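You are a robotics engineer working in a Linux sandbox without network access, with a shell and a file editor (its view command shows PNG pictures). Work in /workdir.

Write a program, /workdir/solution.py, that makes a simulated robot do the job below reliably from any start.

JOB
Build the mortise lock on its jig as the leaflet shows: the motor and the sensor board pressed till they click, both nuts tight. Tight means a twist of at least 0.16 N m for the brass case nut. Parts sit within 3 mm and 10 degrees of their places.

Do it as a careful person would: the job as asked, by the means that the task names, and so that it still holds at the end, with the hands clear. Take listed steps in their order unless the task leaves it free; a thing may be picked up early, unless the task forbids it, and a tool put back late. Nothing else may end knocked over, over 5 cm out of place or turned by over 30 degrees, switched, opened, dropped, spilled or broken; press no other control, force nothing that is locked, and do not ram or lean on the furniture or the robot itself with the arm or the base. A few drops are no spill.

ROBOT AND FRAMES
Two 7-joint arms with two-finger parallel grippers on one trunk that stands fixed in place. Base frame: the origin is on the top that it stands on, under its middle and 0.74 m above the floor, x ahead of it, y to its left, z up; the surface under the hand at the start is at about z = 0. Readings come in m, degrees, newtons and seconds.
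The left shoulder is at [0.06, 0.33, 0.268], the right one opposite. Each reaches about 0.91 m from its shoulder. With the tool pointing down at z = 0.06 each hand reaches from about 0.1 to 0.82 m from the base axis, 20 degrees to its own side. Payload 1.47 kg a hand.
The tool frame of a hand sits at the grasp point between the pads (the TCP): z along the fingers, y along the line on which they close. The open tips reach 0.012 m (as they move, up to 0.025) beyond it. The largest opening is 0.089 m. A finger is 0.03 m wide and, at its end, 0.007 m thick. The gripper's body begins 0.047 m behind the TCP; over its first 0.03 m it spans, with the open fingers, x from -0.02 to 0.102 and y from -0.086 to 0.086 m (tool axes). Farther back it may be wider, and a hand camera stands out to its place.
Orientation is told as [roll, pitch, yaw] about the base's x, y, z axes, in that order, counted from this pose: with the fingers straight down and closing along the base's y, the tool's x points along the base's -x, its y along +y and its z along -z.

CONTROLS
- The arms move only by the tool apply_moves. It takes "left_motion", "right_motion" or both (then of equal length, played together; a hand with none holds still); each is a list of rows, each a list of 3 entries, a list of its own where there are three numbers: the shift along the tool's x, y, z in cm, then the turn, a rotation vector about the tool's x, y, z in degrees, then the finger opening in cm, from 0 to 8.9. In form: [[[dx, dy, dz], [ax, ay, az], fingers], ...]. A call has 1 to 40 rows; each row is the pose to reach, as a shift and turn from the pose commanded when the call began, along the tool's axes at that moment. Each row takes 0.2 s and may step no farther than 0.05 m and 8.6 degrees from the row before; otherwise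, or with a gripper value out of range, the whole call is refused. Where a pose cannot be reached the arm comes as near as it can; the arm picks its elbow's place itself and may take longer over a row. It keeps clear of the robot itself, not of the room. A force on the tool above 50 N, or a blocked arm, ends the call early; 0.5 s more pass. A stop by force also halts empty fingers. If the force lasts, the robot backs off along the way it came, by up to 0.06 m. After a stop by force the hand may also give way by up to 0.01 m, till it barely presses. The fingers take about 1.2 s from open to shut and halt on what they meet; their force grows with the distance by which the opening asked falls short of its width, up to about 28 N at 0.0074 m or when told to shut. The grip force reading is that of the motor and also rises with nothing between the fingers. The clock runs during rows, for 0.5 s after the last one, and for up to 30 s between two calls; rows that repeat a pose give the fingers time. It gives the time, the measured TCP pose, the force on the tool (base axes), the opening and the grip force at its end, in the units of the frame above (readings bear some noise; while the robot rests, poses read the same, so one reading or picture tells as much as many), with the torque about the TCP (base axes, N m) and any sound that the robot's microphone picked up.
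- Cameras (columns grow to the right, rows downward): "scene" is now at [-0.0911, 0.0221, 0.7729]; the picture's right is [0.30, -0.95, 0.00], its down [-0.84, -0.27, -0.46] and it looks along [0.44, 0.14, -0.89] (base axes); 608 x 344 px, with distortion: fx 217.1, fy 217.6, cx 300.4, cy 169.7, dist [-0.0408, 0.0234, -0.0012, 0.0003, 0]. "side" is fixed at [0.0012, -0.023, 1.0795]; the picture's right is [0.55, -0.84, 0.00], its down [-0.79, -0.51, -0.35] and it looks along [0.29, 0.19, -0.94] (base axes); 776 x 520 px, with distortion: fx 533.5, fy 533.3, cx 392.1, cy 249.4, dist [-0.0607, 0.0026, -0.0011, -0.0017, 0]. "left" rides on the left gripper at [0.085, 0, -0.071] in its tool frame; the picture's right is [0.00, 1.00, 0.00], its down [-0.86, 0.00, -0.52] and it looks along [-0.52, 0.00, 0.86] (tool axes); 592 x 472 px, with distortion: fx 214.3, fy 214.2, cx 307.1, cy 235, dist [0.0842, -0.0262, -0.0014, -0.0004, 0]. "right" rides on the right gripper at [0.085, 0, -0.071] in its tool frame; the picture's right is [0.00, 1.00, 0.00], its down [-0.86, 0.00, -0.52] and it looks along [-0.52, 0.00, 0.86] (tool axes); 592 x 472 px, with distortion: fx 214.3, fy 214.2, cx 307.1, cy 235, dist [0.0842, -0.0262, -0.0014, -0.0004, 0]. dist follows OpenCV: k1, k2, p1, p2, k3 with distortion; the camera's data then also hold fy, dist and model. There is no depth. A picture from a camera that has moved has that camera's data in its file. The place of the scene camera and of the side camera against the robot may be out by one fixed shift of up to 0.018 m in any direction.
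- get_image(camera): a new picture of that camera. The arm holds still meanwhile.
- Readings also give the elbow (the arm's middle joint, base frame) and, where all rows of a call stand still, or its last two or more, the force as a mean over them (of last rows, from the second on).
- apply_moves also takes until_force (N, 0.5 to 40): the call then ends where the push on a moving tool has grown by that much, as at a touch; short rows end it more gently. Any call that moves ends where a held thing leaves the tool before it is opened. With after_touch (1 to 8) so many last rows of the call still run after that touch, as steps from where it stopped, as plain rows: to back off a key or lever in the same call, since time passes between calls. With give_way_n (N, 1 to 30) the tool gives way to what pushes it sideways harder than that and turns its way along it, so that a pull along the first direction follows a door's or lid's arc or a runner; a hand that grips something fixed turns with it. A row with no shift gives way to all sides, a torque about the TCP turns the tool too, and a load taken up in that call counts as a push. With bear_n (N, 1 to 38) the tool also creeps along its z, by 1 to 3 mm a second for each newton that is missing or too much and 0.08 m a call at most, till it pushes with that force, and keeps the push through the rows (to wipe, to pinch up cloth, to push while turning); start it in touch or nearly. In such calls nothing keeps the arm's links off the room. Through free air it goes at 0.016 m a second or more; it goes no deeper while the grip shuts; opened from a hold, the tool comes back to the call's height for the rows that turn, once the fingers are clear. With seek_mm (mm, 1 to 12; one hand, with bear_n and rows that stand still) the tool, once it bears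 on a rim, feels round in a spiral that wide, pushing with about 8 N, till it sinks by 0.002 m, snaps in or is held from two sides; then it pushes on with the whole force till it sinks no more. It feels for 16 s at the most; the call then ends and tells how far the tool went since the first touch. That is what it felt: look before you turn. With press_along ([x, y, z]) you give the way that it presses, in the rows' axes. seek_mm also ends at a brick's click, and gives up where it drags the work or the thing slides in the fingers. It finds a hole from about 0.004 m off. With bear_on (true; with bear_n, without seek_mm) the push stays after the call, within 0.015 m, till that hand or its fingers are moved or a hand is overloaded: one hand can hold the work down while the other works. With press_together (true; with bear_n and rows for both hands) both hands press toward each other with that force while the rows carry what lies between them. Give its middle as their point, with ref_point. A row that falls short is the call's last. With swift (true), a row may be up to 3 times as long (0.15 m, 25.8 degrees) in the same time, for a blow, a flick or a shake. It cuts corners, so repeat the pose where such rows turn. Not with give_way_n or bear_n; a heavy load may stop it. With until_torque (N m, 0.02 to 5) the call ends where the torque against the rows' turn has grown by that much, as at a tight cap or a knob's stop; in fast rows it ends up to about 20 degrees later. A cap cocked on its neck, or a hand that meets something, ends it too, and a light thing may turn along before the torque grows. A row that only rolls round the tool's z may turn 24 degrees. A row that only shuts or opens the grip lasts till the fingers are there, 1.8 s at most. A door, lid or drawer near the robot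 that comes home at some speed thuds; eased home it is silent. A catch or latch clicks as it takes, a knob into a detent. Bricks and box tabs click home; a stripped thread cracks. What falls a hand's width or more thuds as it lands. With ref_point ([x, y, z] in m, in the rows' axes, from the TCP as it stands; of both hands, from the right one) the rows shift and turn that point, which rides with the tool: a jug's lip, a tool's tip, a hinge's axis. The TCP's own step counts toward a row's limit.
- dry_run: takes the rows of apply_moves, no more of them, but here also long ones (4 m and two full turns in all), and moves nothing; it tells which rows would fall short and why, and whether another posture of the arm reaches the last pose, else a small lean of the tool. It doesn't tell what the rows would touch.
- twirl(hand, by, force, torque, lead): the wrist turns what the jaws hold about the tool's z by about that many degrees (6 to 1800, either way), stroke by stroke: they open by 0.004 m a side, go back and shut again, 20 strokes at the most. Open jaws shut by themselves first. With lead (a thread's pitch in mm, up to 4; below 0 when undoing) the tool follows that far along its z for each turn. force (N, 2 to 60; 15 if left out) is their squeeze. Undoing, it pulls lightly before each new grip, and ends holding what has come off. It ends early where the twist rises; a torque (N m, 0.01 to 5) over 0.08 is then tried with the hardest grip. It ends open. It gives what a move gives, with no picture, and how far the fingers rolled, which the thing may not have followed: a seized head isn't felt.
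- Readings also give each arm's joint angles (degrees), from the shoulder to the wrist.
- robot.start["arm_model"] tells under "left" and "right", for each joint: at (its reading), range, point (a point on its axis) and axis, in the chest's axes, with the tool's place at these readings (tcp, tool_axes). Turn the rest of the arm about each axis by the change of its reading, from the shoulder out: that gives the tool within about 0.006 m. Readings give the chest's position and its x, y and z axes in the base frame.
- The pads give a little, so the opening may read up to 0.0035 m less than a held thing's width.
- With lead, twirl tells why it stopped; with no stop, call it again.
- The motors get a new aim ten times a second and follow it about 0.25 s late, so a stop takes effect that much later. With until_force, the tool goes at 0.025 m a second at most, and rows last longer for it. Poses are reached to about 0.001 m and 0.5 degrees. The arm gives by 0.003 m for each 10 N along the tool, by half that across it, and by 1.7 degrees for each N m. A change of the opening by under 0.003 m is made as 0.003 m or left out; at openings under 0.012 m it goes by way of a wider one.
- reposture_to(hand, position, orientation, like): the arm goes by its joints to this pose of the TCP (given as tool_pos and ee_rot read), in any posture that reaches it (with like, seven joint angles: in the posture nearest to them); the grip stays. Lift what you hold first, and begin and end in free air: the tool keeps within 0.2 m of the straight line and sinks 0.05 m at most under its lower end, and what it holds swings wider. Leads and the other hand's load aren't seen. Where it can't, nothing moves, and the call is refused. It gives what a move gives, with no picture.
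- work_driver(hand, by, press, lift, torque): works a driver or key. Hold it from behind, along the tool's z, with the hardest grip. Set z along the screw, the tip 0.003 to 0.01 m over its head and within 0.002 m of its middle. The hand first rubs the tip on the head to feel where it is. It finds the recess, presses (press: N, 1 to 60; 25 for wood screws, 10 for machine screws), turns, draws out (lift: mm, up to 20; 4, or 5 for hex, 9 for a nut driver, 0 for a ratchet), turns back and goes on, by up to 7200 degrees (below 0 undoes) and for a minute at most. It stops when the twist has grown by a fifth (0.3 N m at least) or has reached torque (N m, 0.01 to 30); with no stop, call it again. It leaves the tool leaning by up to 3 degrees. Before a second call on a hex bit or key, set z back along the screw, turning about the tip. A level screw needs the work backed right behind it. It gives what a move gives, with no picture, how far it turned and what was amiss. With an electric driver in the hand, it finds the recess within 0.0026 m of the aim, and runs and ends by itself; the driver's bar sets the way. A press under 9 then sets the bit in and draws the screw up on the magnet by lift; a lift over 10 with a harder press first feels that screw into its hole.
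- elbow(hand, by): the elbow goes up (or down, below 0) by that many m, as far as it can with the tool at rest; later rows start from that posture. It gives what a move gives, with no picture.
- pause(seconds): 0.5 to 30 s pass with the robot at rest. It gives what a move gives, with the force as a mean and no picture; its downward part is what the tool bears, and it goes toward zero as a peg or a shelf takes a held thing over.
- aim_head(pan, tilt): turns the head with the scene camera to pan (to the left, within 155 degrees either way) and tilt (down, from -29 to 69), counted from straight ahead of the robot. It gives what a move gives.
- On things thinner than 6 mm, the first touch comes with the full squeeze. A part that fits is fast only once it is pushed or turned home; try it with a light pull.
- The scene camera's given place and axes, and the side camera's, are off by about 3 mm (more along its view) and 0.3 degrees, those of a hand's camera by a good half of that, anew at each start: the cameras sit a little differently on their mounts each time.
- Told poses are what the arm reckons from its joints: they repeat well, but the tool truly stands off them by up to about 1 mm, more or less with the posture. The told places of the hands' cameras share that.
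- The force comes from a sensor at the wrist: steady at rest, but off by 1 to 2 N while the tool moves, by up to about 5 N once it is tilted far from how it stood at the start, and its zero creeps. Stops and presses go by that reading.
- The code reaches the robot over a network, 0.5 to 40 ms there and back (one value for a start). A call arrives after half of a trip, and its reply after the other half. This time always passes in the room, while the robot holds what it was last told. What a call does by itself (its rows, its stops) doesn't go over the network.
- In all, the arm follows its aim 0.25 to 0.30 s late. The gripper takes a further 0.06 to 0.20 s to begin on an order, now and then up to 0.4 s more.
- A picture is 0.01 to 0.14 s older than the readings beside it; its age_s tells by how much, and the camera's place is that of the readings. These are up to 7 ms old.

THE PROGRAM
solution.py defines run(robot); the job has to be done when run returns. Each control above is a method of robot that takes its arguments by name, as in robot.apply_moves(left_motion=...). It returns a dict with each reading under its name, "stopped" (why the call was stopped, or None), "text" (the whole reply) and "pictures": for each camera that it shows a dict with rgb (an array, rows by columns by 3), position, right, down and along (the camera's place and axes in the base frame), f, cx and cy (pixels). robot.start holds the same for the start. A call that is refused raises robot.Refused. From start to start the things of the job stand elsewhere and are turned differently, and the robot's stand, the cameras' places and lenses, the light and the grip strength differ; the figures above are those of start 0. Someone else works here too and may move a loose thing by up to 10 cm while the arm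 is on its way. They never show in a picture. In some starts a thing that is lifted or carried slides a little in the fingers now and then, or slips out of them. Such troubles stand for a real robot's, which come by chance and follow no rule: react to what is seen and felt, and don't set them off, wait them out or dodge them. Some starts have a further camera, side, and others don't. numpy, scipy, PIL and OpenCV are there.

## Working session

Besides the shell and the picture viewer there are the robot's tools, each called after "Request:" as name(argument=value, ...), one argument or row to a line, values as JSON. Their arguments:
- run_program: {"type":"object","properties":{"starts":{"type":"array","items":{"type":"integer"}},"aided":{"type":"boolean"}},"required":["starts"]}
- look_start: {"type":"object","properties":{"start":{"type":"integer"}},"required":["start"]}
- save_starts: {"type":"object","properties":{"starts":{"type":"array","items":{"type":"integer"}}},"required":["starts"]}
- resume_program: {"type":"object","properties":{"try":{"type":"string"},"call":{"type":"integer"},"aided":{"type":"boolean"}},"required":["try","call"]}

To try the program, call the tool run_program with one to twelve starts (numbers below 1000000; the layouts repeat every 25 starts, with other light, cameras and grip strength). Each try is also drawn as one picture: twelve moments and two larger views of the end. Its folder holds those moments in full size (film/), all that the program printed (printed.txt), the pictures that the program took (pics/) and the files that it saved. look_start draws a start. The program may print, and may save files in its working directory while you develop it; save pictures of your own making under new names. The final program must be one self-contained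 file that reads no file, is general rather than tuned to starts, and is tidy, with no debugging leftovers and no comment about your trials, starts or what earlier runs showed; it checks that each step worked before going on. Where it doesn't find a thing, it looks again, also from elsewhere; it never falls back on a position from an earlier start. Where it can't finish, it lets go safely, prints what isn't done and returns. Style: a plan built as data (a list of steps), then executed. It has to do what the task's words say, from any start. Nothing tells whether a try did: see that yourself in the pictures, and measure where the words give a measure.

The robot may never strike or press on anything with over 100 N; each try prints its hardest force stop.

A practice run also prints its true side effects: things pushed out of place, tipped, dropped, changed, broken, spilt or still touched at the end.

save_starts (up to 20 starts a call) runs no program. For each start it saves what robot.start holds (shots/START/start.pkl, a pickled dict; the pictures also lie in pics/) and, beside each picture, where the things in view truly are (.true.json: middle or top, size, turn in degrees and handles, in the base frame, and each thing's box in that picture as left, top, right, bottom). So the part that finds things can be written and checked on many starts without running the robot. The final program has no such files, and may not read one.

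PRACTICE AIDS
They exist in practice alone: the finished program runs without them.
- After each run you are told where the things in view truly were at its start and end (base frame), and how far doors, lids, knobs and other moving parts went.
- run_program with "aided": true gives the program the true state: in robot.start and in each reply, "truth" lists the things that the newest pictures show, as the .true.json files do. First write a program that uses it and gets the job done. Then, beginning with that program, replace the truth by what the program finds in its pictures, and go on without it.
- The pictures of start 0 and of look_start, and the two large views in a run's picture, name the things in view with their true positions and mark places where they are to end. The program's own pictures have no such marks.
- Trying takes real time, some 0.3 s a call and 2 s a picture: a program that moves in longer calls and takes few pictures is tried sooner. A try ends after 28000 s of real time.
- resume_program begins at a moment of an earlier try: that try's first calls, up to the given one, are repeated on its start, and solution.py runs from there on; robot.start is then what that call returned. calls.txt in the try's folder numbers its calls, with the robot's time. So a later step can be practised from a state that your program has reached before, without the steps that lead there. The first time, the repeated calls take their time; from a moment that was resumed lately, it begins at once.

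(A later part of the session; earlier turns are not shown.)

```bash
cd /workdir; cat src/h_job.py
```

```text
# ---------------------------------------------------------------- carrying out the steps

@dataclass
class Way:
    """How a part is to be taken."""
    cost: float
    arm: Arm
    tool: np.ndarray            # the tool in the part's frame as it lies
    width: float
    opening: float
    squares: bool = False
    turn: float = 0.0           # the part's turn from how it lies to how it is seated, where it is symmetric
    stroke: np.ndarray = None   # the way that the hand then goes, where it only rakes the part


def tightness(gap):
    return np.inf if gap < 0.2 else 2.0 / min(gap, 5.0) - 0.4


class Job(Bench):
    """The steps of the plan, each tried anew until its part is found in its seat."""

    def __init__(self, robot):
        super().__init__(robot)
        self.step = self.part = None    # the step in hand and its part
        self.misses = []                # tool poses at which a grip has failed in this step
        self.slides = 0                 # how often its part has seemed to slide in the fingers
        self.tight = False              # whether its part has been screwed tight

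    def loose(self, name):
        return next(thing for thing in self.things if thing.name == name and thing not in self.fitted)

    def seat(self, step, turn=0.0):
        return self.jig.pose @ pose(*step.seat, turn)

    def straddle(self, part, tool, width):
        """The cost of bringing the open fingers down around a part, and the opening for it."""
        tools = [tool @ pose(z=-back) for back in ((2,) if tool[2, 2] < -0.99 else (2, 25, 60))]
        failed = sum(max(1 - norm(untwist(inv(tool) @ miss) * [1, 1, 1, 0.5, 0.5, 0.5]) / 20, 0) for miss in self.misses)
        return min((tightness(self.room(tools, width + spare, part) - 0.5) + cost + 2 * failed, width + spare)
                   for spare, cost in ((10, 0), (5, 0.6)))

    def ways(self, step, part):
        """The ways in which the hand fits both around the part and into the lock."""
        grip, ways = step.grip, []
        for rank, tool in grip.tools() if tilt_of(part.pose) < 50 else ():
            rank += 0.3 * (apply(inv(tool), part.shape.centre)[0] < -3)
            takes, sets = [], []
            for turn in np.arange(0, 360, part.period or 15):
                there, here = pose(z=step.drop) @ self.seat(step, turn) @ tool, part.pose @ pose(yaw=turn) @ tool
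                sets.append((there, tightness(self.room([there], grip.width + 4, part)), turn))
                takes.append((here, *self.straddle(part, here, grip.width), turn))
            for arm in self.arms:
                best = [sorted((cost + arm.strain(T), *rest) for T, cost, *rest in options)[:2] for options in (takes, sets)]
                for (cost, opening, turn), (more, seat_turn) in itertools.product(*best):
                    ways.append(Way(rank + cost + more, arm, pose(yaw=turn) @ tool, grip.width, opening,
                                    grip.squares, seat_turn - turn))
        return [way for way in ways if way.cost < np.inf]

    def rough_ways(self, part, phase):
        """Ways to take a part that only serve to move it or to set it upright."""
        options, ways = [], []
        for cost, tool, width in pinches(part, phase):
            strains = [(strain, arm) for arm in self.arms if (strain := arm.strain(part.pose @ tool)) < np.inf]
            if strains and self.room([part.pose @ tool @ pose(z=-2)], width + 5, part) > 0.7:
                cost += best_rest(part, tool, width)[0]
                options += [(cost + strain, arm, tool, width) for strain, arm in strains if cost < np.inf]
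        for cost, arm, tool, width in sorted(options, key=lambda option: option[0]):
            more, opening = self.straddle(part, part.pose @ tool, width)
            if more < np.inf:
                ways.append(Way(cost + more, arm, tool, width, opening))
            if len(ways) == 60:
                break
        return ways

    def rakes(self, arm, part):
        """Ways to set the end of the held bar behind a part, each with a stroke that draws it toward open mat."""
        points, others = apply(part.pose, part.shape.facets[0][::4]), self.known(part, arm.held)
        middle, bar = points.mean(0), apply(arm.hold, skin_of(arm.held.shape))
        end, random, ways = bar[bar[:, 2] > bar[:, 2].max() - 2].mean(0), np.random.default_rng(len(self.misses)), []

        def openness(stroke):
            beyond = middle + 100 * stroke
            return (min(50, *(thing.clearance(beyond[None])[0] for thing in others if thing.tall))
                    - norm(beyond - self.jig.pose[:3, 3]) / 10)

        strokes = [stroke for stroke in level(disc(0, 0, 1), 0.0)
                   if min(t.clearance(points + stroke * far).min() for t in others for far in (15, 35, STROKE)) > -0.5]
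        for stroke, _ in itertools.product(sorted(strokes, key=openness)[-2:], range(1500)):
            yaw, lean = random.uniform(0, 360), random.uniform(-35, 35, 2)
            tool = hand_pose(0, 0, 0, yaw, lean)
            tool[:3, 3] = *(middle - apply(tool, end))[:2], points[:, 2].min() + 2.5 - apply(tool, bar)[:, 2].min()
            while part.clearance(apply(tool, bar)).min() < 3.5:
                tool[:3, 3] -= 1.5 * stroke
            if self.room([tool], arm.width, arm=arm) > 0.7:
                tools = [raised(tool, 20), raised(tool, 40), *(pose(*stroke * far) @ tool for far in (0, 25, STROKE))]
                overhang, askew = -tool[:3, 2] @ stroke, wrap(yaw - np.degrees(np.arctan2(stroke[1], stroke[0])), 90)
                cost = 3 * tightness(self.room(tools, arm.width, part, arm) - 0.5) + 5 * abs(overhang) + abs(askew) / 45
                ways.append(Way(cost + arm.strain(tool), arm, inv(part.pose) @ tool, 0, 0, stroke=stroke))
        return [way for way in ways if way.cost < np.inf]

    def choose(self, part, ways, step=None):
        """The best of the ways that its arm can follow, or None."""
        for way in sorted(ways, key=lambda way: way.cost)[:60]:
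            self.take_turn(way.arm)
            here = part.pose @ way.tool
            stops = [aloft(here, 110), raised(here, 30), here, pose(z=30) @ here]
            if step:
                there = self.seat(step, way.turn) @ way.tool
                stops += [raised(there, 60), there]
            if way.arm.reaches(stops):
                trace('way', way, here, stops[-1])
                return way
        return None

    def two_looks(self, arm, tool, rise):
        """Pictures from just before a pose and from straight over it, where the hand ends."""
        near = self.lifted(arm, tool, rise)
        options = (self.lifted(arm, near @ pose(x, y)) for x, y in ((-65, 0), (-20, 50), (-20, -50)))
        far = next((T for T in options if arm.strain(T) < np.inf and arm.reaches([near, T, near])), raised(near, 50))
        return [self.look(arm, far), self.look(arm, near)]

    @staticmethod
    def descend(arm, goal):
        """Feels its way down to a pose; tells how far over it the hand has stopped."""
        if not arm.feel(aloft(goal, arm.aim[2, 3]), raised(goal, 6), step=4):
            arm.feel(goal)
        return arm.tool[2, 3] - goal[2, 3]

    def grip(self, part, way):
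        """Looks at a part closely and grips it; tells whether it lay as the way was planned for."""
        arm, leeway = way.arm, 2.8 + 1.5 * len(self.misses)
        self.draw_back(arm, 0, way.opening)
        self.misses.append(part.pose @ way.tool)
        if not part.stands:
            self.travel(arm, self.lifted(arm, part.pose @ way.tool, 20))
        elif not (self.see(part, self.two_looks(arm, part.pose @ way.tool, 30))
                  and self.room([part.pose @ way.tool @ pose(z=-2)], way.opening, part) > 0):
            self.misses.pop()
            return False
        goal = part.pose @ way.tool
        if self.descend(arm, goal) > leeway:
            raise Setback(f'the fingers met something over the {part.name}')
        arm.set_gap(0)
        trace('gripped', arm, way.width)
        if not max(way.width - 4, SHUT) < arm.opening < way.width + 2:
            raise Setback(f'the {part.name} is not rightly between the fingers')
        # The pads centre the part, and square it if it has flat sides.
        slip = untwist(inv(goal) @ arm.tool)
        hold = inv(way.tool @ pose(slip[0], 0, slip[2], 0 if way.squares else slip[5]))
        arm.held, arm.hold, arm.width, arm.heard = part, hold, max(way.width, arm.opening), ''
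        arm.hold = self.see_held(arm, [arm.picture()], [0.1, 0.1, 0, 0, 0, 1.5 if part.period else 0]).pose
        return True

    def lift(self, arm):
        """Lifts what the hand has gripped, unless it is stuck."""
        rest, name = arm.aim, arm.held.name
        if arm.feel(pose(z=8) @ rest, step=4, force=12):
            self.let_go(arm)
            raise Setback(f'the {name} is stuck')
        self.misses.pop()
        arm.go(self.lifted(arm, pose(z=30) @ rest, gap=10), step=15)

    @staticmethod
    def see_held(arm, views, prior, reach=4.0, start=None):
        """Fits the held part's pose in the tool's frame; the prior is given in the tool's axes."""
        middle, cameras = apply(arm.hold, arm.held.shape.middle) * [0, 0, 1], [inv(v.pose) @ v.tool for v in views]
        fit = fit_edges(arm.held.shape, views, lambda x: [C @ about(middle, x) @ arm.hold for C in cameras],
                        np.maximum(prior, 1e-3), reach, start=start)
        fit.pose = about(middle, fit.x) @ arm.hold
        trace('held', arm, views[-1], fit, start)
        return fit

    def watch_hold(self, arm, views):
        """Measures the held part anew; tells whether it has slid down in the fingers."""
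        shape, view, spin = arm.held.shape, views[-1], bool(arm.held.period)
        fit = self.see_held(arm, views, [0.05, 0.05, 0.05, 0, 0.2, 0.2 * spin])
        starts = [[0, 0, z, 0, pitch, 0] for z in (0, 2.5, 5, 8, 11) for pitch in (0, -7, 7)]
        slid = max((self.see_held(arm, views, [0.2, 0.1, 4, 0, 5, 0.5 * spin], 5, x) for x in starts),
                   key=lambda f: f.match)
        before, after = (view.pixels(apply(view.tool @ T, shape.facets[0])) for T in (arm.hold, slid.pose))
        sunk = (apply(slid.pose, shape.centre) - apply(arm.hold, shape.centre))[2]
        trace('slid', arm, fit, slid, norm(after - before, axis=1).mean())
        sure = slid.match > fit.match + 0.12 and norm(after - before, axis=1).mean() > 2.5 and sunk > 1
        arm.hold = slid.pose if sure and self.slides < 3 else fit.pose
        return arm.hold is slid.pose

    def let_go(self, arm):
        arm.held.pose, arm.held = arm.tool @ arm.hold, None
        arm.set_gap(arm.width + 4.5)
        arm.go(raised(arm.aim, 6), step=3)
        self.draw_back(arm, 26, arm.gap)

    def spots(self, arm):
        """Places of bare mat with room around them, the nearest to the held part first."""
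        part, here = arm.held, (arm.aim @ arm.hold)[:2, 3]
        radius = norm(part.shape.points - part.shape.centre, axis=1).max()
        distances = cdist(self.table[:, :2], [arm.base, *COLUMNS.values()])
        spots = self.table[(self.table[:, 2] > radius + 14) & (distances[:, 0] < 560) & (distances.min(1) > 240), :2]
        rings = np.concatenate([disc(0, 0, r) for r in np.linspace(0, 1, 5)])
        for thing in self.known(part):
            points = (spots[:, None] + rings * (radius + (80 if thing.tall or thing is self.part else 16))).reshape(-1, 2)
            spots = spots[thing.clearance(level(points, 1.0)).reshape(-1, len(rings)).min(1) > 4]
        return sorted(spots, key=lambda xy: norm(xy - here))

    def lay_outs(self, arm):
        """Poses of the held part on free spots, as upright as may be and easily taken again, each with the tool's."""
        part = arm.held
        _, rest, release = best_rest(part, inv(arm.hold), arm.width)
        for xy in self.spots(arm)[:60:4]:
            options = []
            for turn in range(0, 360, 30):
                part.pose = pose(*xy, 0, turn) @ rest
                tool = pose(*xy, 0, turn) @ release @ inv(arm.hold)
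                cost = abs(arm.wrist(tool) - arm.wrist(arm.aim)) / 90 + arm.strain(tool)
                cost += self.straddle(part, tool, arm.width)[0]
                if cost < np.inf and part is self.part and part.period:
                    cost += min((way.cost for way in self.ways(self.step, part)), default=20)
                options.append((cost, part.pose, tool))
            for cost, lying, tool in sorted(options, key=lambda option: option[0]):
                if cost < np.inf and arm.reaches([pose(z=30) @ tool, tool, raised(tool, 30)]):
                    yield lying, tool
                    break

    def vacant(self, arm, lying):
        """Tells from a picture whether the mat is still bare where the held part is to lie."""
        view, shape = self.look(arm), arm.held.shape
        cover_up(view, view.free, shape.solids, view.tool @ arm.hold, 8)
        spots = apply(lying, shape.facets[0][::10])[:, None, :2] + disc(0, 0, 10, 8)
        uv = view.pixels(level(spots.reshape(-1, 2), 0.0))[None]
        seen = view.look_up(view.free, uv) > 0
        taken = (view.look_up(colour_image(view, 'mat'), uv)[seen] < 0.2).sum() / (seen.sum() + 20)
        trace('vacant', view, uv[seen], taken)
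        return taken < 0.1

    def set_down(self, arm):
        """Lays the held part on the mat; an early touch counts as the mat once it has come at two spots."""
        part, touches = arm.held, []
        for lying, tool in self.lay_outs(arm):
            with contextlib.suppress(NoWay):
                self.travel(arm, self.lifted(arm, pose(z=30) @ tool))
                if not self.vacant(arm, lying):
                    continue
                arm.feel(pose(z=25) @ tool, pose(z=6) @ tool, step=4) or arm.feel(pose(z=-1.5) @ tool)
                early = arm.tool[2, 3] - tool[2, 3]
                trace('laid', arm, early)
                if early < 3 or any(abs(early - touch) < 1.5 for touch in touches):
                    self.let_go(arm)
                    part.lay(lying)
                    return
                touches.append(early)
                arm.go(pose(z=30) @ tool)
        raise Setback(f'there is no place for the {part.name}')

    def height(self, arm):
        """How high the held part is over the floor of the case."""
        return (inv(self.jig.pose) @ arm.tool @ arm.hold)[2, 3]

    def lower(self, step, way):
        """Carries the held part over its seat and feels it down, a little aside each time that it catches."""
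        arm, low, (x, y, _) = way.arm, step.seat[2] + step.drop, step.seat

        def tool_for(dx, dy, height):
            return upright(self.jig.pose @ pose(x + dx, y + dy, height, way.turn)) @ inv(arm.hold)

        views = self.two_looks(arm, tool_for(0, 0, low), POST_TOP + 6 - low)
        self.see_jig(views)
        if self.watch_hold(arm, views):
            self.slides += 1
            tool = tool_for(0, 0, low)
            if (step.finish == 'screw' or norm(split(tool)[2]) > 15 or self.room([tool], arm.width + 4, arm.held) < 0.2
                    or not arm.reaches([pose(z=30) @ tool, tool])):
                raise Setback(f'the {arm.held.name} has slid too far in the fingers')
        top = max(self.height(arm), POST_TOP + 2)
        for dx, dy in ((0, 0), (0, -0.4), (0.8, 0), (-0.8, 0), (0, -1.0), (0, 0.8), (1.6, -0.3), (-1.6, -0.3)):
            stops = [tool_for(dx, dy, top)]
            if step.shy:
                stops = [tool_for(dx, dy - 1.3, top), tool_for(dx, dy - 1.3, step.shy + 1), tool_for(dx, dy, step.shy)]
            for force in (5, 10):
                touched = arm.feel(*stops, tool_for(dx, dy, low - (0 if step.drop else 2)), force=force)
                trace('lowered', arm, step, touched, untwist(inv(self.jig.pose) @ arm.tool @ arm.hold))
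                if self.height(arm) < low + step.proud:
                    return
                stops = []
            top = max(self.height(arm) + 4, (step.shy or 0) + 4)
            arm.go(pose(z=top - self.height(arm)) @ arm.aim)
        raise Setback(f'the {arm.held.name} does not go into its seat')

    def place(self, arm, step, part):
        """Lets the part go in its seat; tells whether it is seen there."""
        self.let_go(arm)
        return self.check(arm, step, part)

    def press(self, arm, step, part):
        """Presses on the part with the shut fingers, harder and harder, until it clicks."""
        (x, y, _), yaw, _ = split(arm.aim)
        top = hand_pose(x, y, self.seat(step)[2, 3] + part.shape.high[2] + tip_reach(0), yaw)
        self.let_go(arm)
        over = arm.aim
        arm.set_gap(0)
        for _ in range(3):
            if 'snap' not in arm.heard:
                arm.feel(raised(top, 8), step=4) or arm.feel(raised(top, -3))
                trace('note', 'press touch', arm.tool[2, 3] - top[2, 3], arm.force)
                while 'snap' not in arm.heard and arm.force[2] < 46 and arm.aim[2, 3] > top[2, 3] - 22:
                    arm.push(np.clip((48 - arm.force[2]) / 3.3, 0.5, 3))
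                    if arm.reply['stopped']:
                        break
                trace('note', 'pressed', arm.tool[2, 3] - top[2, 3], arm.force, arm.heard)
                arm.go(raised(top, 6), over, step=4)
        if 'snap' not in arm.heard:
            raise Setback(f'the {part.name} does not click')
        return True

    def screw(self, arm, step, part):
        """Runs the nut down its post until it is tight; tells whether it is seen down on the cover."""
        start, turns, rolled = arm.aim, self.height(arm) - step.seat[2], 0.0
        part.pose, arm.held = self.seat(step), None
        while rolled < 360 * (turns + 5):
            stopped = arm.twirl(1800, force=15, torque=NUT_TORQUE, lead=1.0)
            rolled += max(arm.reply['fingers rolled'], 100)
            trace('note', 'twirled', self.height(arm), rolled, stopped, arm.heard)
            if stopped:
                break
            arm.go(pose(z=arm.tool[2, 3] - start[2, 3]) @ start)
        arm.go(raised(arm.aim, 6), step=3)
        if not (stopped and 'torque asked' in stopped):
            raise Setback(f'the {part.name} does not get tight')
        self.tight = True
        return self.check(arm, step, part)

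    def check(self, arm, step, part):
        """Tells from two pictures whether a part sits in its seat."""
        self.draw_back(arm, 0, max(arm.gap, 50))
        views = self.glance(arm, [arm.aim, arm.aim @ pose(x=-65)])
        seat = self.seat(step)
        others = [(thing.shape, thing.pose) for thing in (self.jig, *self.fitted)]
        fit = fit_pose(part.shape.behind(seat, others), views, seat, [1, 1, 1, 2, 2, 3 if part.period else 0], 5)
        trace('check', step, part, views, fit, untwist(inv(self.jig.pose) @ fit.pose))
        part.pose = fit.pose
        if fit.match > 0.3 and self.seated(step, part):
            return True
        part.lose()
        return False

    def seated(self, step, part, proud=0.0):
        """Tells whether a part lies in its seat, or at most so much over it."""
        return any(part.alike(part.pose, pose(z=z) @ self.seat(step), 2.7, 8) for z in np.arange(0, proud + 0.1))

    def attempt(self, step, part):
        """Brings a part a stage nearer to its seat; tells whether it sits there."""
        self.unwind(self.working)
        if part.pose is None:
            self.hunt(part, self.seat(step))
            if self.seated(step, part) and (step.finish == 'place' or self.tight):
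                return True
        way = self.choose(part, self.ways(step, part), step)
        if way is None:
            self.rearrange(part)
            return False
        threaded = step.finish == 'screw' and self.seated(step, part, step.proud)
        if not self.grip(part, way):
            return False
        if not threaded:
            self.lift(way.arm)
            self.lower(step, way)
        return getattr(self, step.finish)(way.arm, step, part)

    def rearrange(self, part):
        """Lays a part so that it can be taken for its seat; failing that, moves a neighbour or rakes the part out."""
        points = apply(part.pose, part.shape.facets[0])
        gaps = {other: other.clearance(points).min() for other in self.known(part, *self.fitted)
                if other.name in [step.part for step in PLAN] and not other.stand}
        neighbours = sorted((other for other in gaps if gaps[other] < 50), key=gaps.get)
        if not (self.move(part, 24) or any(self.move(other, 0) for other in neighbours) or self.rake(part)):
            raise Setback(f'there is no way to take the {part.name}')

    def move(self, part, effort):
        """Tries to take a part and lay it on free mat; tells whether there is a way to."""
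        ways, stood = [], part.stands
        for phase in [np.zeros(3), *np.random.default_rng(len(self.misses)).random((effort, 3))]:
            if sum(way.cost < 16 for way in ways) < 10:
                ways += self.rough_ways(part, phase)
        way = self.choose(part, ways)
        if way and self.grip(part, way):
            self.lift(way.arm)
            self.set_down(way.arm)
            if not (stood and part.stands):
                part.lose()
        return way is not None

    def rake(self, part):
        """Draws a part along the mat with the bar, which then goes back; tells whether there is a way to."""
        bar, arm = self.loose('bar'), min(self.arms, key=lambda arm: arm.polar(part.pose[:3, 3])[0])
        if bar.pose is None:
            self.hunt(bar, None)
        if bar is part or not (way := self.choose(bar, [way for way in self.ways(PLAN[-1], bar) if way.arm is arm])):
            return False
        if not self.grip(bar, way):
            return True
        origin = arm.aim
        self.lift(arm)
        if way := self.choose(part, self.rakes(arm, part)):
            tool = part.pose @ way.tool
            self.misses.append(tool)
            self.travel(arm, self.lifted(arm, tool, 20))
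            part.lose()
            self.descend(arm, tool)
            if arm.feel(pose(*STROKE * way.stroke) @ arm.aim, step=3, force=3):
                # A round part wedges under a leaning bar, and rolls on if that rises as it goes.
                arm.feel(pose(*20 * way.stroke[:2], 12) @ arm.aim, step=3, force=8)
            arm.go(self.lifted(arm, arm.aim, 30), step=15)
        self.travel(arm, self.lifted(arm, pose(z=30) @ origin))
        if self.descend(arm, origin) > 3:
            raise Setback('the bar does not go back to its place')
        self.let_go(arm)
        bar.lay(bar.pose)
        return way is not None

    def recover(self):
        """Draws the working hand back into free air, and lays down what it still holds."""
        arm = self.working
        if arm.held and arm.opening < SHUT:
            arm.held.pose, arm.held.last, arm.held = None, arm.tool @ arm.hold, None
        if arm.held:
            arm.width = arm.opening
        elif arm.gap == 0:
            arm.set_gap(arm.opening + 5)
        goals = self.lifted(arm, arm.aim, 30), self.lifted(arm, pose(z=20) @ arm.aim)
        arm.go(next((goal for goal in goals if arm.reaches([goal])), arm.aim), step=8)
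        if arm.held:
            self.set_down(arm)

    def build(self, step):
        """Fits the step's part; after a setback it is looked for anew."""
        part = self.loose(step.part)
        self.step, self.part, self.misses, self.slides, self.tight, trouble = step, part, [], 0, False, None
        for attempt in range(16):
            trace('step', self, step, attempt)
            try:
                if trouble:
                    self.recover()
                    part.lose()
                trouble = None
                if self.attempt(step, part):
                    self.fitted[part], part.pose = pose(*step.seat), self.seat(step)
                    return
            except (Setback, self.robot.Refused) as setback:
                trace('note', 'SETBACK', setback)
                trouble = setback
        raise Setback(trouble or f'the {part.name} does not stay in its seat')

    def withdraw(self):
        """Empties the working hand and parks it."""
        for _ in range(3):
            with contextlib.suppress(Setback, self.robot.Refused):
                self.recover()
                self.travel(self.working, PARKED[self.working.side])
                return


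def run(robot):
    job, steps = Job(robot), list(PLAN)
    try:
        job.survey()
        while steps:
            job.build(steps[0])
            steps.pop(0)
    except (Setback, robot.Refused) as setback:
        print(f'Stopped because {setback}. Not fitted: {", ".join(step.part for step in steps)}.')
    if job.working:
        job.withdraw()
```

```bash
cd /workdir; cat src/g_bench.py src/e_arm.py
```

```text
# ---------------------------------------------------------------- what is where, and how to get there

class Bench:
    """Both arms and all that is known about the table."""

    def __init__(self, robot):
        self.robot = robot
        self.arms = [Arm(robot, side) for side in ('right', 'left')]
        self.fixed = [Thing('column', pose=pose(*arm.base), tall=True) for arm in self.arms]
        self.fixed.append(Thing('pole', pose=pose(), tall=True))
        self.things = inventory()
        self.jig, self.tray = self.things[:2]
        self.fitted = {}                # the parts in the lock, with their poses in the jig's frame
        self.table = None               # points within reach, each with the radius of bare mat around it
        self.working = None             # the arm that is over the table

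    def known(self, *apart):
        return [t for t in self.fixed + self.things if t.pose is not None and t not in apart]

    def room(self, tools, opening, apart=None, arm=None):
        """The least gap between the things and a hand, with the arm's load, over some tool poses."""
        hand, held = hand_skin(opening), arm and arm.held
        if held:
            hand = np.r_[hand, level(apply(arm.hold, skin_of(held.shape)), 0)]
        points = np.concatenate([apply(T, hand[:, :3]) for T in tools])
        margins = np.tile(hand[:, 3], len(tools))
        gaps = [(points[:, 2] - margins).min() + 2]
        for tall, near in ((True, slice(None)), (False, points[:, 2] < 130)):
            some, needs = points[near], margins[near] + 2 * tall
            low, high = some.min(0, initial=np.inf), some.max(0, initial=-np.inf)
            gaps += [(thing.clearance(some) - needs).min() for thing in self.known(apart, held)
                     if thing.tall == tall and thing.near(low, high)]
        return min(gaps)

    def lifted(self, arm, tool, rise=0.0, gap=6.0, openings=()):
        """The tool lifted by at least the rise, until it is as free as it gets, also at other openings."""
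        goals, gaps = [aloft(tool, tool[2, 3] + rise + more) for more in range(0, 300, 8)], []
        for goal in goals:
            gaps.append(min(self.room([goal], opening, arm=arm) for opening in (arm.span, *openings)))
            if gaps[-1] > gap:
                return goal
        return goals[np.argmax(np.array(gaps) > max(gaps) - 2)]

    def draw_back(self, arm, rise, opening):
        """Takes an empty hand into free air and sets its fingers there."""
        tool = self.lifted(arm, arm.aim, rise, openings=((arm.span + opening) / 2, opening))
        if tool[2, 3] > arm.aim[2, 3] + 1:
            arm.go(tool, step=15)
        arm.set_gap(opening)

    def paths(self, arm, start, goal):
        """Free ways from one free pose to another: the lowest first, then those by way of open air."""
        enough = min(8.0, self.room([start], arm.span, arm=arm) - 1, max(self.room([goal], arm.span, arm=arm) - 1, 0))
        bearing = (arm.polar(start[:3, 3])[1] + arm.polar(goal[:3, 3])[1]) / 2
        for detour, height in itertools.product((False, True), (0, 90, 110, 140, 180, 230, 300)):
            via = [hand_pose(*arm.at(330, bearing), max(height, 180), bearing + 180)] * detour
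            first, last = ([pose(z=height - T[2, 3]) @ T] * int(height > T[2, 3] + 1) for T in (start, goal))
            stops = first + via + last + [goal]
            poses = [T for a, b in zip([start] + stops, stops) for T in arm.route(a, b, 16, 10)]
            if self.room(poses, arm.span, arm=arm) > enough:
                yield stops

    def travel(self, arm, goal):
        self.take_turn(arm)
        before = arm.wrist(arm.aim)
        stops = next((stops for stops in self.paths(arm, arm.aim, goal) if arm.reaches(stops)), None)
        if stops is None:
            raise NoWay(f'there is no free way for the {arm.side} hand')
        arm.go(*stops)
        if abs(arm.wrist(goal) - before) > 40:
            arm.lift_elbow()

    def take_turn(self, arm):
        """Parks the other arm, so that only one is over the table."""
        if self.working not in (None, arm):
            self.unwind(self.working)
            self.travel(self.working, PARKED[self.working.side])
        self.working = arm

    def unwind(self, arm):
        """Takes an arm that is wound up into open air, and gives it its plain posture there."""
        if arm.wound_up:
            with contextlib.suppress(NoWay):
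                self.travel(arm, arm.home)
            lifts = (aloft(arm.aim, height) for height in (320, 260, 200))
            if goal := next(([T] for T in lifts if self.room([T], arm.span) > 20 and arm.reaches([T])), None):
                arm.go(*goal)
                arm.reposture()

    def look(self, arm, tool=None):
        """A picture from a pose, or from where the hand is."""
        if tool is not None:
            self.travel(arm, tool)
        view = arm.picture()
        for thing in self.known():
            if thing.tall:
                cover_up(view, view.free, thing.shape.solids, thing.pose, 2)
        return view

    def glance(self, arm, tools):
        """Pictures from some poses, or from free ones over them or nearer the jig, as far as the arm gets there."""
        views = []
        for tool in tools:
            inward = np.array([300.0, 170.0]) - tool[:2, 3]
            shifts = (0,) if self.room([tool], arm.span, arm=arm) > 6 else (0, 40, 80)
            options = [self.lifted(arm, pose(*inward * shift / (norm(inward) + 1)) @ tool) for shift in shifts]
            with contextlib.suppress(NoWay):
                views.append(self.look(arm, min(options, key=lambda T: norm((T - tool)[:3, 3])
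                                                + 500 * (self.room([T], arm.span, arm=arm) < 3))))
        return views

    def look_round(self, arm, point):
        """Close pictures of a point from three sides."""
        self.take_turn(arm)
        self.draw_back(arm, 0, WIDEST)
        distance, bearing = arm.polar(point)
        yaws = (270, 180, 90) if arm.wrist(arm.aim) > 180 else (90, 180, 270)
        spot = arm.at(np.clip(distance, 230, 680), bearing)
        return self.glance(arm, [hand_pose(*spot, 102, bearing + yaw) for yaw in yaws])

    def sweep(self):
        """Pictures of the whole table."""
        return [view for arm in sorted(self.arms, key=lambda arm: arm is not self.working)
                for view in self.glance(arm, [hand_pose(*arm.at(distance, bearing), LOOKOUT, bearing + yaw)
                                              for distance, bearing, yaw in STATIONS[arm.side]])]

    def within_reach(self, points):
        reach = cdist(points, list(COLUMNS.values())).min(1)
        clear = np.min([thing.clearance(level(points, 1.0)) for thing in self.known() if thing.tall], 0) > 0
        return clear & (reach < 780) & (points[:, 0] > 0)

    def over_tray(self, points):
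        return self.tray.clearance(level(points, 4.0)) < 10

    def find(self, thing, search):
        hints, allowed = [] if thing.pose is None else [thing.pose], None if thing.large else self.within_reach
        if thing.stand and thing.pose is None and self.tray.pose is not None:
            hints = [self.tray.pose @ pose(yaw=turn) @ pose(*SOCKET) for turn in (0, 180) if thing.name == 'bar']
            allowed = self.over_tray
        return search.find(thing, self.known(thing), hints, allowed)

    def find_all(self, things, search):
        """Finds upright things; where several fit at one place, the best fit takes it and the rest search again."""
        fits = {thing: self.find(thing, search) for thing in things}
        while fits:
            thing = max(fits, key=lambda thing: fits[thing].worth)
            fit = fits.pop(thing)
            trace('found', thing, fit)
            if fit.worth:
                thing.pose = fit.pose
                for other, rival in fits.items():
                    if rival.worth and thing.clearance(apply(rival.pose, [other.shape.middle]))[0] < 8:
                        fits[other] = self.find(other, search)

    def survey(self):
        """Looks over the whole table, calibrates both cameras on the jig and finds everything."""
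        if self.working is None:
            for arm in self.arms[::-1]:
                arm.go(pose(z=20) @ arm.aim)
            self.arms[1].go(PARKED['left'])
        views = self.sweep()
        search = Search(views)
        for thing in self.things:
            if thing.large:
                self.find_all([thing], search)
        if self.jig.pose is None:
            raise Setback('the jig is not to be seen')
        for arm in sorted(self.arms, key=lambda arm: arm is not self.working):
            self.calibrate(arm)
        for view in views:
            view.pose = view.told @ view.arm.mount
        search = Search(views)
        for thing in self.things[1:]:
            if thing.large:
                self.find_all([thing], search)
        self.find_all([thing for thing in self.things if not thing.large], search)
        self.fixed += [Thing(thing.stand, pose=pose(z=-thing.foot) @ thing.pose) for thing in self.known() if thing.stand]
        spots = Chart(views, 0).spots()
        reach = cdist(spots[:, :2], list(COLUMNS.values())).min(1)
        free = np.min([t.clearance(level(spots[:, :2], 1.0)) for t in self.known() if t.tall], 0) > 20
        self.table = spots[free & (reach > 150) & (reach < 760) & (spots[:, 0] > 110)]

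    def calibrate(self, arm):
        """Finds how the camera sits on the hand from pictures of the jig."""
        views = self.look_round(arm, self.jig.pose[:3, 3])
        if len(views) < 2:
            raise Setback(f'the {arm.side} hand does not get over the jig')
        cameras, fit = [inv(v.told) @ self.jig.pose for v in views], Fit()
        for reach in (10, 6, 3):
            fit = fit_edges(self.jig.shape, views, lambda x: [twist(x[6:]) @ C @ twist(x[:6]) for C in cameras],
                            [3, 3, 0.01, 0.05, 0.05, 1, 2, 2, 2, 0.25, 0.25, 0.25], reach, start=fit.x)
        trace('calibrated', arm, fit, self.jig.pose @ twist(fit.x[:6]))
        if fit.match < 0.35:
            raise Setback('the jig does not look as it should')
        arm.mount, arm.calibrated = inv(twist(fit.x[6:])), True
        self.jig.pose = self.jig.pose @ pose(*fit.x[:2], 0, fit.x[5])

    def see(self, part, views):
        """Measures an upright part in close pictures; tells whether it lies about as it was thought to."""
        before, found, guesses = part.pose, self.find(part, Search(views)), []
        if found.worth:
            turn = yaw_of(inv(before) @ found.pose)
            turn -= wrap(turn, part.period) if part.period else 0
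            guesses = [found.pose @ pose(yaw=flip - turn) for flip in (0, 180)[:1 + ('tumbler' in part.name)]]
        prior = [2, 2, 0, 0, 0, 4 if part.period else 0]
        fit = max((fit_pose(part.shape, views, T, prior, 5) for T in guesses), key=lambda f: f.match, default=Fit())
        trace('see', part, views, fit)
        if fit.match < 0.3 or tint(views, part.shape, fit.pose) < 0.3:
            part.lose()
            return False
        part.pose = pose(*fit.pose[:2, 3], part.foot, yaw_of(fit.pose))
        return part.alike(before, part.pose, 4, 13)

    def examine(self, part, place, hints):
        """The best fit of a part in close pictures of a place; a trace far from their middle is followed."""
        fit, others = Fit(), self.known(part)
        for _ in range(2):
            arm = min(self.arms, key=lambda arm: arm.polar(place)[0] + 150 * (arm is not self.working))
            if not (views := self.look_round(arm, place)):
                break
            spots = np.r_[[place[:2]], self.table[norm(self.table[:, :2] - place[:2], axis=1) < 140, :2]]
            standing = Search(views).find(part, others).pose
            fit = Traces(views, part, others).locate(spots, [T for T in (*hints, standing) if T is not None])
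            trace('examined', part, place, fit)
            if fit.worth < 0.15 or norm((apply(fit.pose, part.shape.middle) - place)[:2]) < 70:
                break
            place = apply(fit.pose, part.shape.middle)
        return fit

    def haunts(self, part):
        """Where a lost part may be, and what fit is good enough there: its last place, then the whole table."""
        if part.last is not None:
            yield apply(part.last, part.shape.middle), 0.22
        for place in Traces(self.sweep(), part, self.known(part)).places(self.table[:, :2], 5):
            yield place, 0.33

    def hunt(self, part, seat):
        """Searches for a lost part, which may lie any way up or in its seat."""
        best = Fit()
        for place, enough in self.haunts(part):
            best = max(best, self.examine(part, place, (seat, part.last)), key=lambda fit: fit.worth)
            if best.worth > enough:
                break
        if best.worth < 0.2:
            raise Setback(f'the {part.name} is not to be seen')
        part.lay(best.pose)

    def see_jig(self, views):
        """Measures the jig in close pictures, with what is fitted or held as cover."""
        masks = [view.free.copy() for view in views]
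        for view, mask in zip(views, masks):
            if view.arm.held:
                cover_up(view, mask, view.arm.held.shape.solids, view.tool @ view.arm.hold, 3)
        shape = self.jig.shape.behind(np.eye(4), [(part.shape, T) for part, T in self.fitted.items()])
        fit = fit_pose(shape, views, self.jig.pose, [2, 2, 0.1, 0.15, 0.15, 0.5], 6, masks)
        trace('jig', shape, views, fit)
        if fit.match < 0.3:
            raise Setback('the jig does not look as it should')
        self.jig.pose = pose(*fit.pose[:2, 3], FLOOR, yaw_of(fit.pose))
        for part, T in self.fitted.items():
            part.pose = self.jig.pose @ T


# ---------------------------------------------------------------- the hands and their moves

DOWN = np.diag([-1.0, 1.0, -1.0, 1.0])
SHUT, WIDEST = 2.5, 88.0
COLUMNS = {'right': np.array([60.0, -330.0]), 'left': np.array([60.0, 330.0])}


def hand_pose(x, y, z, yaw, lean=(0.0, 0.0)):
    """A tool pose with the fingers down; at yaw 0 they close along y and the camera is toward -x."""
    return twist([x, y, z, *lean, 0.0]) @ pose(yaw=yaw) @ DOWN


def split(tool):
    """The position, yaw and lean that make up a tool pose."""
    up = -tool[:3, 2]
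    axis = np.array([-up[1], up[0]])
    lean = axis / max(norm(axis), 1e-9) * np.degrees(np.arctan2(norm(axis), up[2]))
    return tool[:3, 3].copy(), yaw_of(twist([0, 0, 0, *-lean, 0]) @ tool @ DOWN), lean


def raised(tool, rise):
    """The tool drawn back along its fingers until it stands that much higher."""
    return tool @ pose(z=rise / tool[2, 2])


def aloft(tool, height):
    """The tool drawn back a little and then lifted, until it stands at least that high."""
    back = raised(tool, np.clip(height - tool[2, 3], 0, -50 * tool[2, 2]))
    return pose(z=max(height - back[2, 3], 0)) @ back


def tip_reach(opening):
    """How far the fingertips reach beyond the TCP."""
    return np.sqrt(55.0 ** 2 - (opening / 2 - 9) ** 2) - 30


def skin(corners, step, margin):
    """Points on the faces of a convex solid, each with the margin that it needs."""
    return level(thinned(np.r_[corners, surface(corners, step)[:, :3]], step), margin)


@functools.cache
def skin_of(shape):
    """Points on the faces of the box around a shape."""
    return skin(box(*np.c_[shape.low, shape.high].ravel()), 6, 0)[:, :3]


# The hand's solids in the tool's axes, with a spacing and a margin; a finger's are counted from its tip's inner edge.
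FINGER = ((box(-15.2, 15.2, 0, 7, -12, 0), 2.6, 0), (box(-15.2, 15.2, 0, 7, -40, -12), 5, 0),
          (box(-8, 8, 7, 14.1, -40, -7), 3.5, 0),
          (np.r_[box(-15, 15, 0, 17, -70, -38), box(-8, 8, 30, 53, -75, -61)], 6, 1))
PALM = ((np.r_[level(rounded(-21, 30, -44, 44, 15), -47), level(rounded(-25, 33, -54, 54, 15), -57),
               level(rounded(-28, 34, -54, 54, 16), -80), level(rounded(-38, 38, -45, 45, 35), -150)], 10, 2),
        (box(-58, -30, -17, 17, -119, -81), 10, 2), (prism(disc(0, 0, 48, 12), -300, -150), 20, 5),
        (slab([(85, -97), (72, -78), (94, -66), (107, -86)], 12.5), 8, 2),
        (slab([(37, -126), (37, -114), (80, -81), (85, -91)], 5), 10, 2))
FINGER_SKIN, PALM_SKIN = (np.concatenate([skin(*solid) for solid in solids]) for solids in (FINGER, PALM))
FINGER_PIECES = [Piece(corners) for corners, _, _ in FINGER]
# Points on the hand, and how far the robot keeps each from the columns' axes.
GUARDS = np.array([[0, 30, -30, 121], [0, -30, -30, 121], [0, 30, -60, 128], [0, -30, -60, 128],
                   [0, 0, -250, 177], [85, 0, -90, 98]], float)


def finger_poses(opening):
    return [pose(yaw=side) @ pose(0, opening / 2, tip_reach(opening)) for side in (0, 180)]


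def hand_skin(opening):
    fingers = [level(apply(T, FINGER_SKIN[:, :3]), FINGER_SKIN[:, 3]) for T in finger_poses(opening)]
    return np.concatenate(fingers + [PALM_SKIN])


class Setback(Exception):
    """Something didn't go as planned; the step can be tried anew."""


class NoWay(Setback):
    """A hand can't get to a pose, and hasn't set out for it."""


class Arm:
    """One arm with its gripper and camera."""

    def __init__(self, robot, side):
        self.robot, self.side, self.base = robot, side, COLUMNS[side]
        self.home = hand_pose(*self.at(330, 0), 330, 180)
        self.mount = np.eye(4)          # the camera's measured pose against its told one
        self.calibrated = False
        self.held = self.hold = None    # the part in the fingers and its pose in the tool's frame
        self.width = 0.0                # the part's width between the pads
        self.heard = ''
        self.read(robot.start)
        self.aim, self.gap = self.tool, WIDEST

    def read(self, reply):
        turn = np.eye(4)
        turn[:3, :3] = Rotation.from_euler('xyz', reply[f'{self.side}_ee_rot'], degrees=True).as_matrix()
        self.tool = pose(*1000 * np.array(reply[f'{self.side}_tool_pos'])) @ turn @ DOWN
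        self.opening = 1000 * reply[f'{self.side}_opening']
        self.force = np.array(reply[f'{self.side}_ft_force'])
        self.joints = reply[f'{self.side}_joint angles']
        self.reply = reply
        self.heard += reply.get('heard') or ''
        return reply

    def polar(self, point):
        """A point's distance and bearing from the arm's column."""
        offset = point[:2] - self.base
        return norm(offset), np.degrees(np.arctan2(offset[1], offset[0]))

    def wrist(self, tool):
        """A pose's yaw against its bearing; the wrist can't turn through 0."""
        return (split(tool)[1] - self.polar(tool[:3, 3])[1]) % 360

    def strain(self, tool):
        """A cost for how hard a pose is to reach."""
        distance, wrist = self.polar(tool[:3, 3])[0], self.wrist(tool)
        end, guards = min(wrist, 360 - wrist), apply(tool, GUARDS[:, :3])[:, :2]
        spare = (cdist(list(COLUMNS.values()), guards) - GUARDS[:, 3]).min()
        if distance > 800 or end < 8 or spare < -10:
            return np.inf
        return (distance / 400 + max(45 - end, 0) / 15 + max(260 - distance, 0) * max(100 - end, 0) / 2000
                + max(12 - spare, 0) / 5 + max(self.polar(apply(tool, [0, 0, -400]))[0] - 700, 0) / 25)

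    @property
    def span(self):
        return self.width if self.held else self.gap

    def at(self, distance, bearing):
        return self.base + distance * np.array([np.cos(np.radians(bearing)), np.sin(np.radians(bearing))])

    def route(self, start, goal, step=40.0, turn=8.0):
        """Poses from start to goal: round the column if the way is long, and within the wrist's range."""
        (p, yaw0, lean0), (q, yaw1, lean1) = split(start), split(goal)
        (r0, a0), (r1, a1) = self.polar(p), self.polar(q)
        about = 180 + (self.joints[6] * np.sign(self.base[1]) if start is self.aim else 0)
        yaw0, yaw1 = a0 + about + wrap(yaw0 - a0 - about), a1 + (yaw1 - a1) % 360
        curved = norm(q - p) > 120
        length = norm([r1 - r0, max(r0, r1) * np.radians(a1 - a0), q[2] - p[2]]) if curved else norm(q - p)
        count = int(np.ceil(max(length / step, np.hypot(yaw1 - yaw0, norm(lean1 - lean0)) / turn, 1)))
        poses = []
        for t in np.arange(1, count + 1) / count:
            point = p + (q - p) * t
            if curved:
                point[:2] = self.at(r0 + (r1 - r0) * t, a0 + (a1 - a0) * t)
            poses.append(hand_pose(*point, yaw0 + (yaw1 - yaw0) * t, lean0 + (lean1 - lean0) * t))
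        return poses

    def course(self, stops, step=40.0, turn=8.0):
        return [T for a, b in zip([self.aim] + stops, stops) for T in self.route(a, b, step, turn)]

    def rows(self, poses):
        moves = [untwist(inv(self.aim) @ T) for T in poses]
        for before, move in zip(moves, moves[1:]):
            if norm(move[3:] - before[3:]) > 180:
                move[3:] *= 1 - 360 / norm(move[3:])
        return {f'{self.side}_motion': [[(m[:3] / 10).tolist(), m[3:].tolist(), self.gap / 10] for m in moves]}

    def reaches(self, stops):
        poses = self.course(stops, 100, 30)
        answer = self.robot.dry_run(**self.rows(poses[::-1][::len(poses) // 41 + 1][::-1]))['text']
        trace('dry', self.side, answer)
        return 'short' not in answer

    def play(self, poses, **guard):
        """Runs through the poses and tells whether a guard ended the move."""
        for first in range(0, len(poses), 40):
            batch = poses[first:first + 40]
            stopped = self.read(self.robot.apply_moves(**self.rows(batch), **guard))['stopped']
            miss = untwist(inv(batch[-1]) @ self.tool)
            off = norm(miss[:3]) > 5 or norm(miss[3:]) > 3
            if guard and stopped:
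                self.aim = min(self.course(batch, 0.25), key=lambda T: norm((T - self.tool)[:3, 3]))
            else:
                self.aim = self.tool if stopped or off else batch[-1] @ twist(0.3 * miss)
            trace('play', self, len(batch), guard, stopped, miss)
            if self.held and not max(self.width - 4, SHUT) < self.opening < self.width + 4:
                raise Setback(f'the {self.held.name} slipped in the fingers')
            if guard and stopped:
                return True
            if stopped or (off and not guard):
                raise Setback(f'the {self.side} arm did not get through: {stopped}')
        return False

    def go(self, *stops, step=40.0):
        poses = self.course(list(stops), step)
        self.play(poses + poses[-1:])

    def feel(self, *stops, step=1.5, force=4.0):
        """Creeps along the stops and tells whether something was touched on the way."""
        return self.play(self.course(list(stops), step), until_force=force)

    def push(self, depth):
        """Aims deeper into what the hand touches, so that the arm's spring presses on it, and eases any side load."""
        goal = pose(*self.force[:2] / 8, -depth) @ self.aim
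        poses = self.course([goal], 1.5)
        stopped = self.read(self.robot.apply_moves(**self.rows(poses + poses[-1:])))['stopped']
        self.aim = self.tool if stopped else goal
        trace('play', self, len(poses), 'push', stopped, untwist(inv(goal) @ self.tool))

    def set_gap(self, gap):
        gap = min(gap, WIDEST)
        if gap != self.gap:
            self.gap = gap
            self.read(self.robot.apply_moves(**self.rows([self.aim])))

    def twirl(self, by, **how):
        """Turns what is between the fingers, which end open; tells why that stopped, if it did."""
        stopped = self.read(self.robot.twirl(hand=self.side, by=by, **how))['stopped']
        self.aim, self.gap = self.tool, self.opening
        return stopped

    def lift_elbow(self):
        self.read(self.robot.elbow(hand=self.side, by=0.3))

    @property
    def wound_up(self):
        """Tells whether the upper arm or the wrist has turned over, which costs much of the arm's range."""
        return max(abs(self.joints[2]), abs(self.joints[4])) > 90 or self.joints[5] < 0

    def reposture(self):
        """Goes home by the joints, into the plain posture."""
        turn = Rotation.from_matrix((self.home @ DOWN)[:3, :3]).as_euler('xyz', degrees=True)
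        self.read(self.robot.reposture_to(hand=self.side, position=(self.home[:3, 3] / 1000).tolist(),
                                          orientation=turn.tolist(), like=[0, 0, 0, 120, 0, 75, 0]))
        self.aim = self.tool
        trace('note', 'repostured', self.joints, self.reply['stopped'])

    def picture(self):
        view = View(self.robot.get_image(camera=self.side)['pictures'][self.side])
        view.arm, view.tool, view.pose = self, self.tool, view.told @ self.mount
        view.free[int(view.centre[1] + 0.73 * view.focal[1]):] = 0
        for finger in finger_poses(self.width if self.held else self.opening):
            cover_up(view, view.free, FINGER_PIECES, self.tool @ finger, 1 if self.calibrated else 5)
        trace('picture', view)
        return view
```

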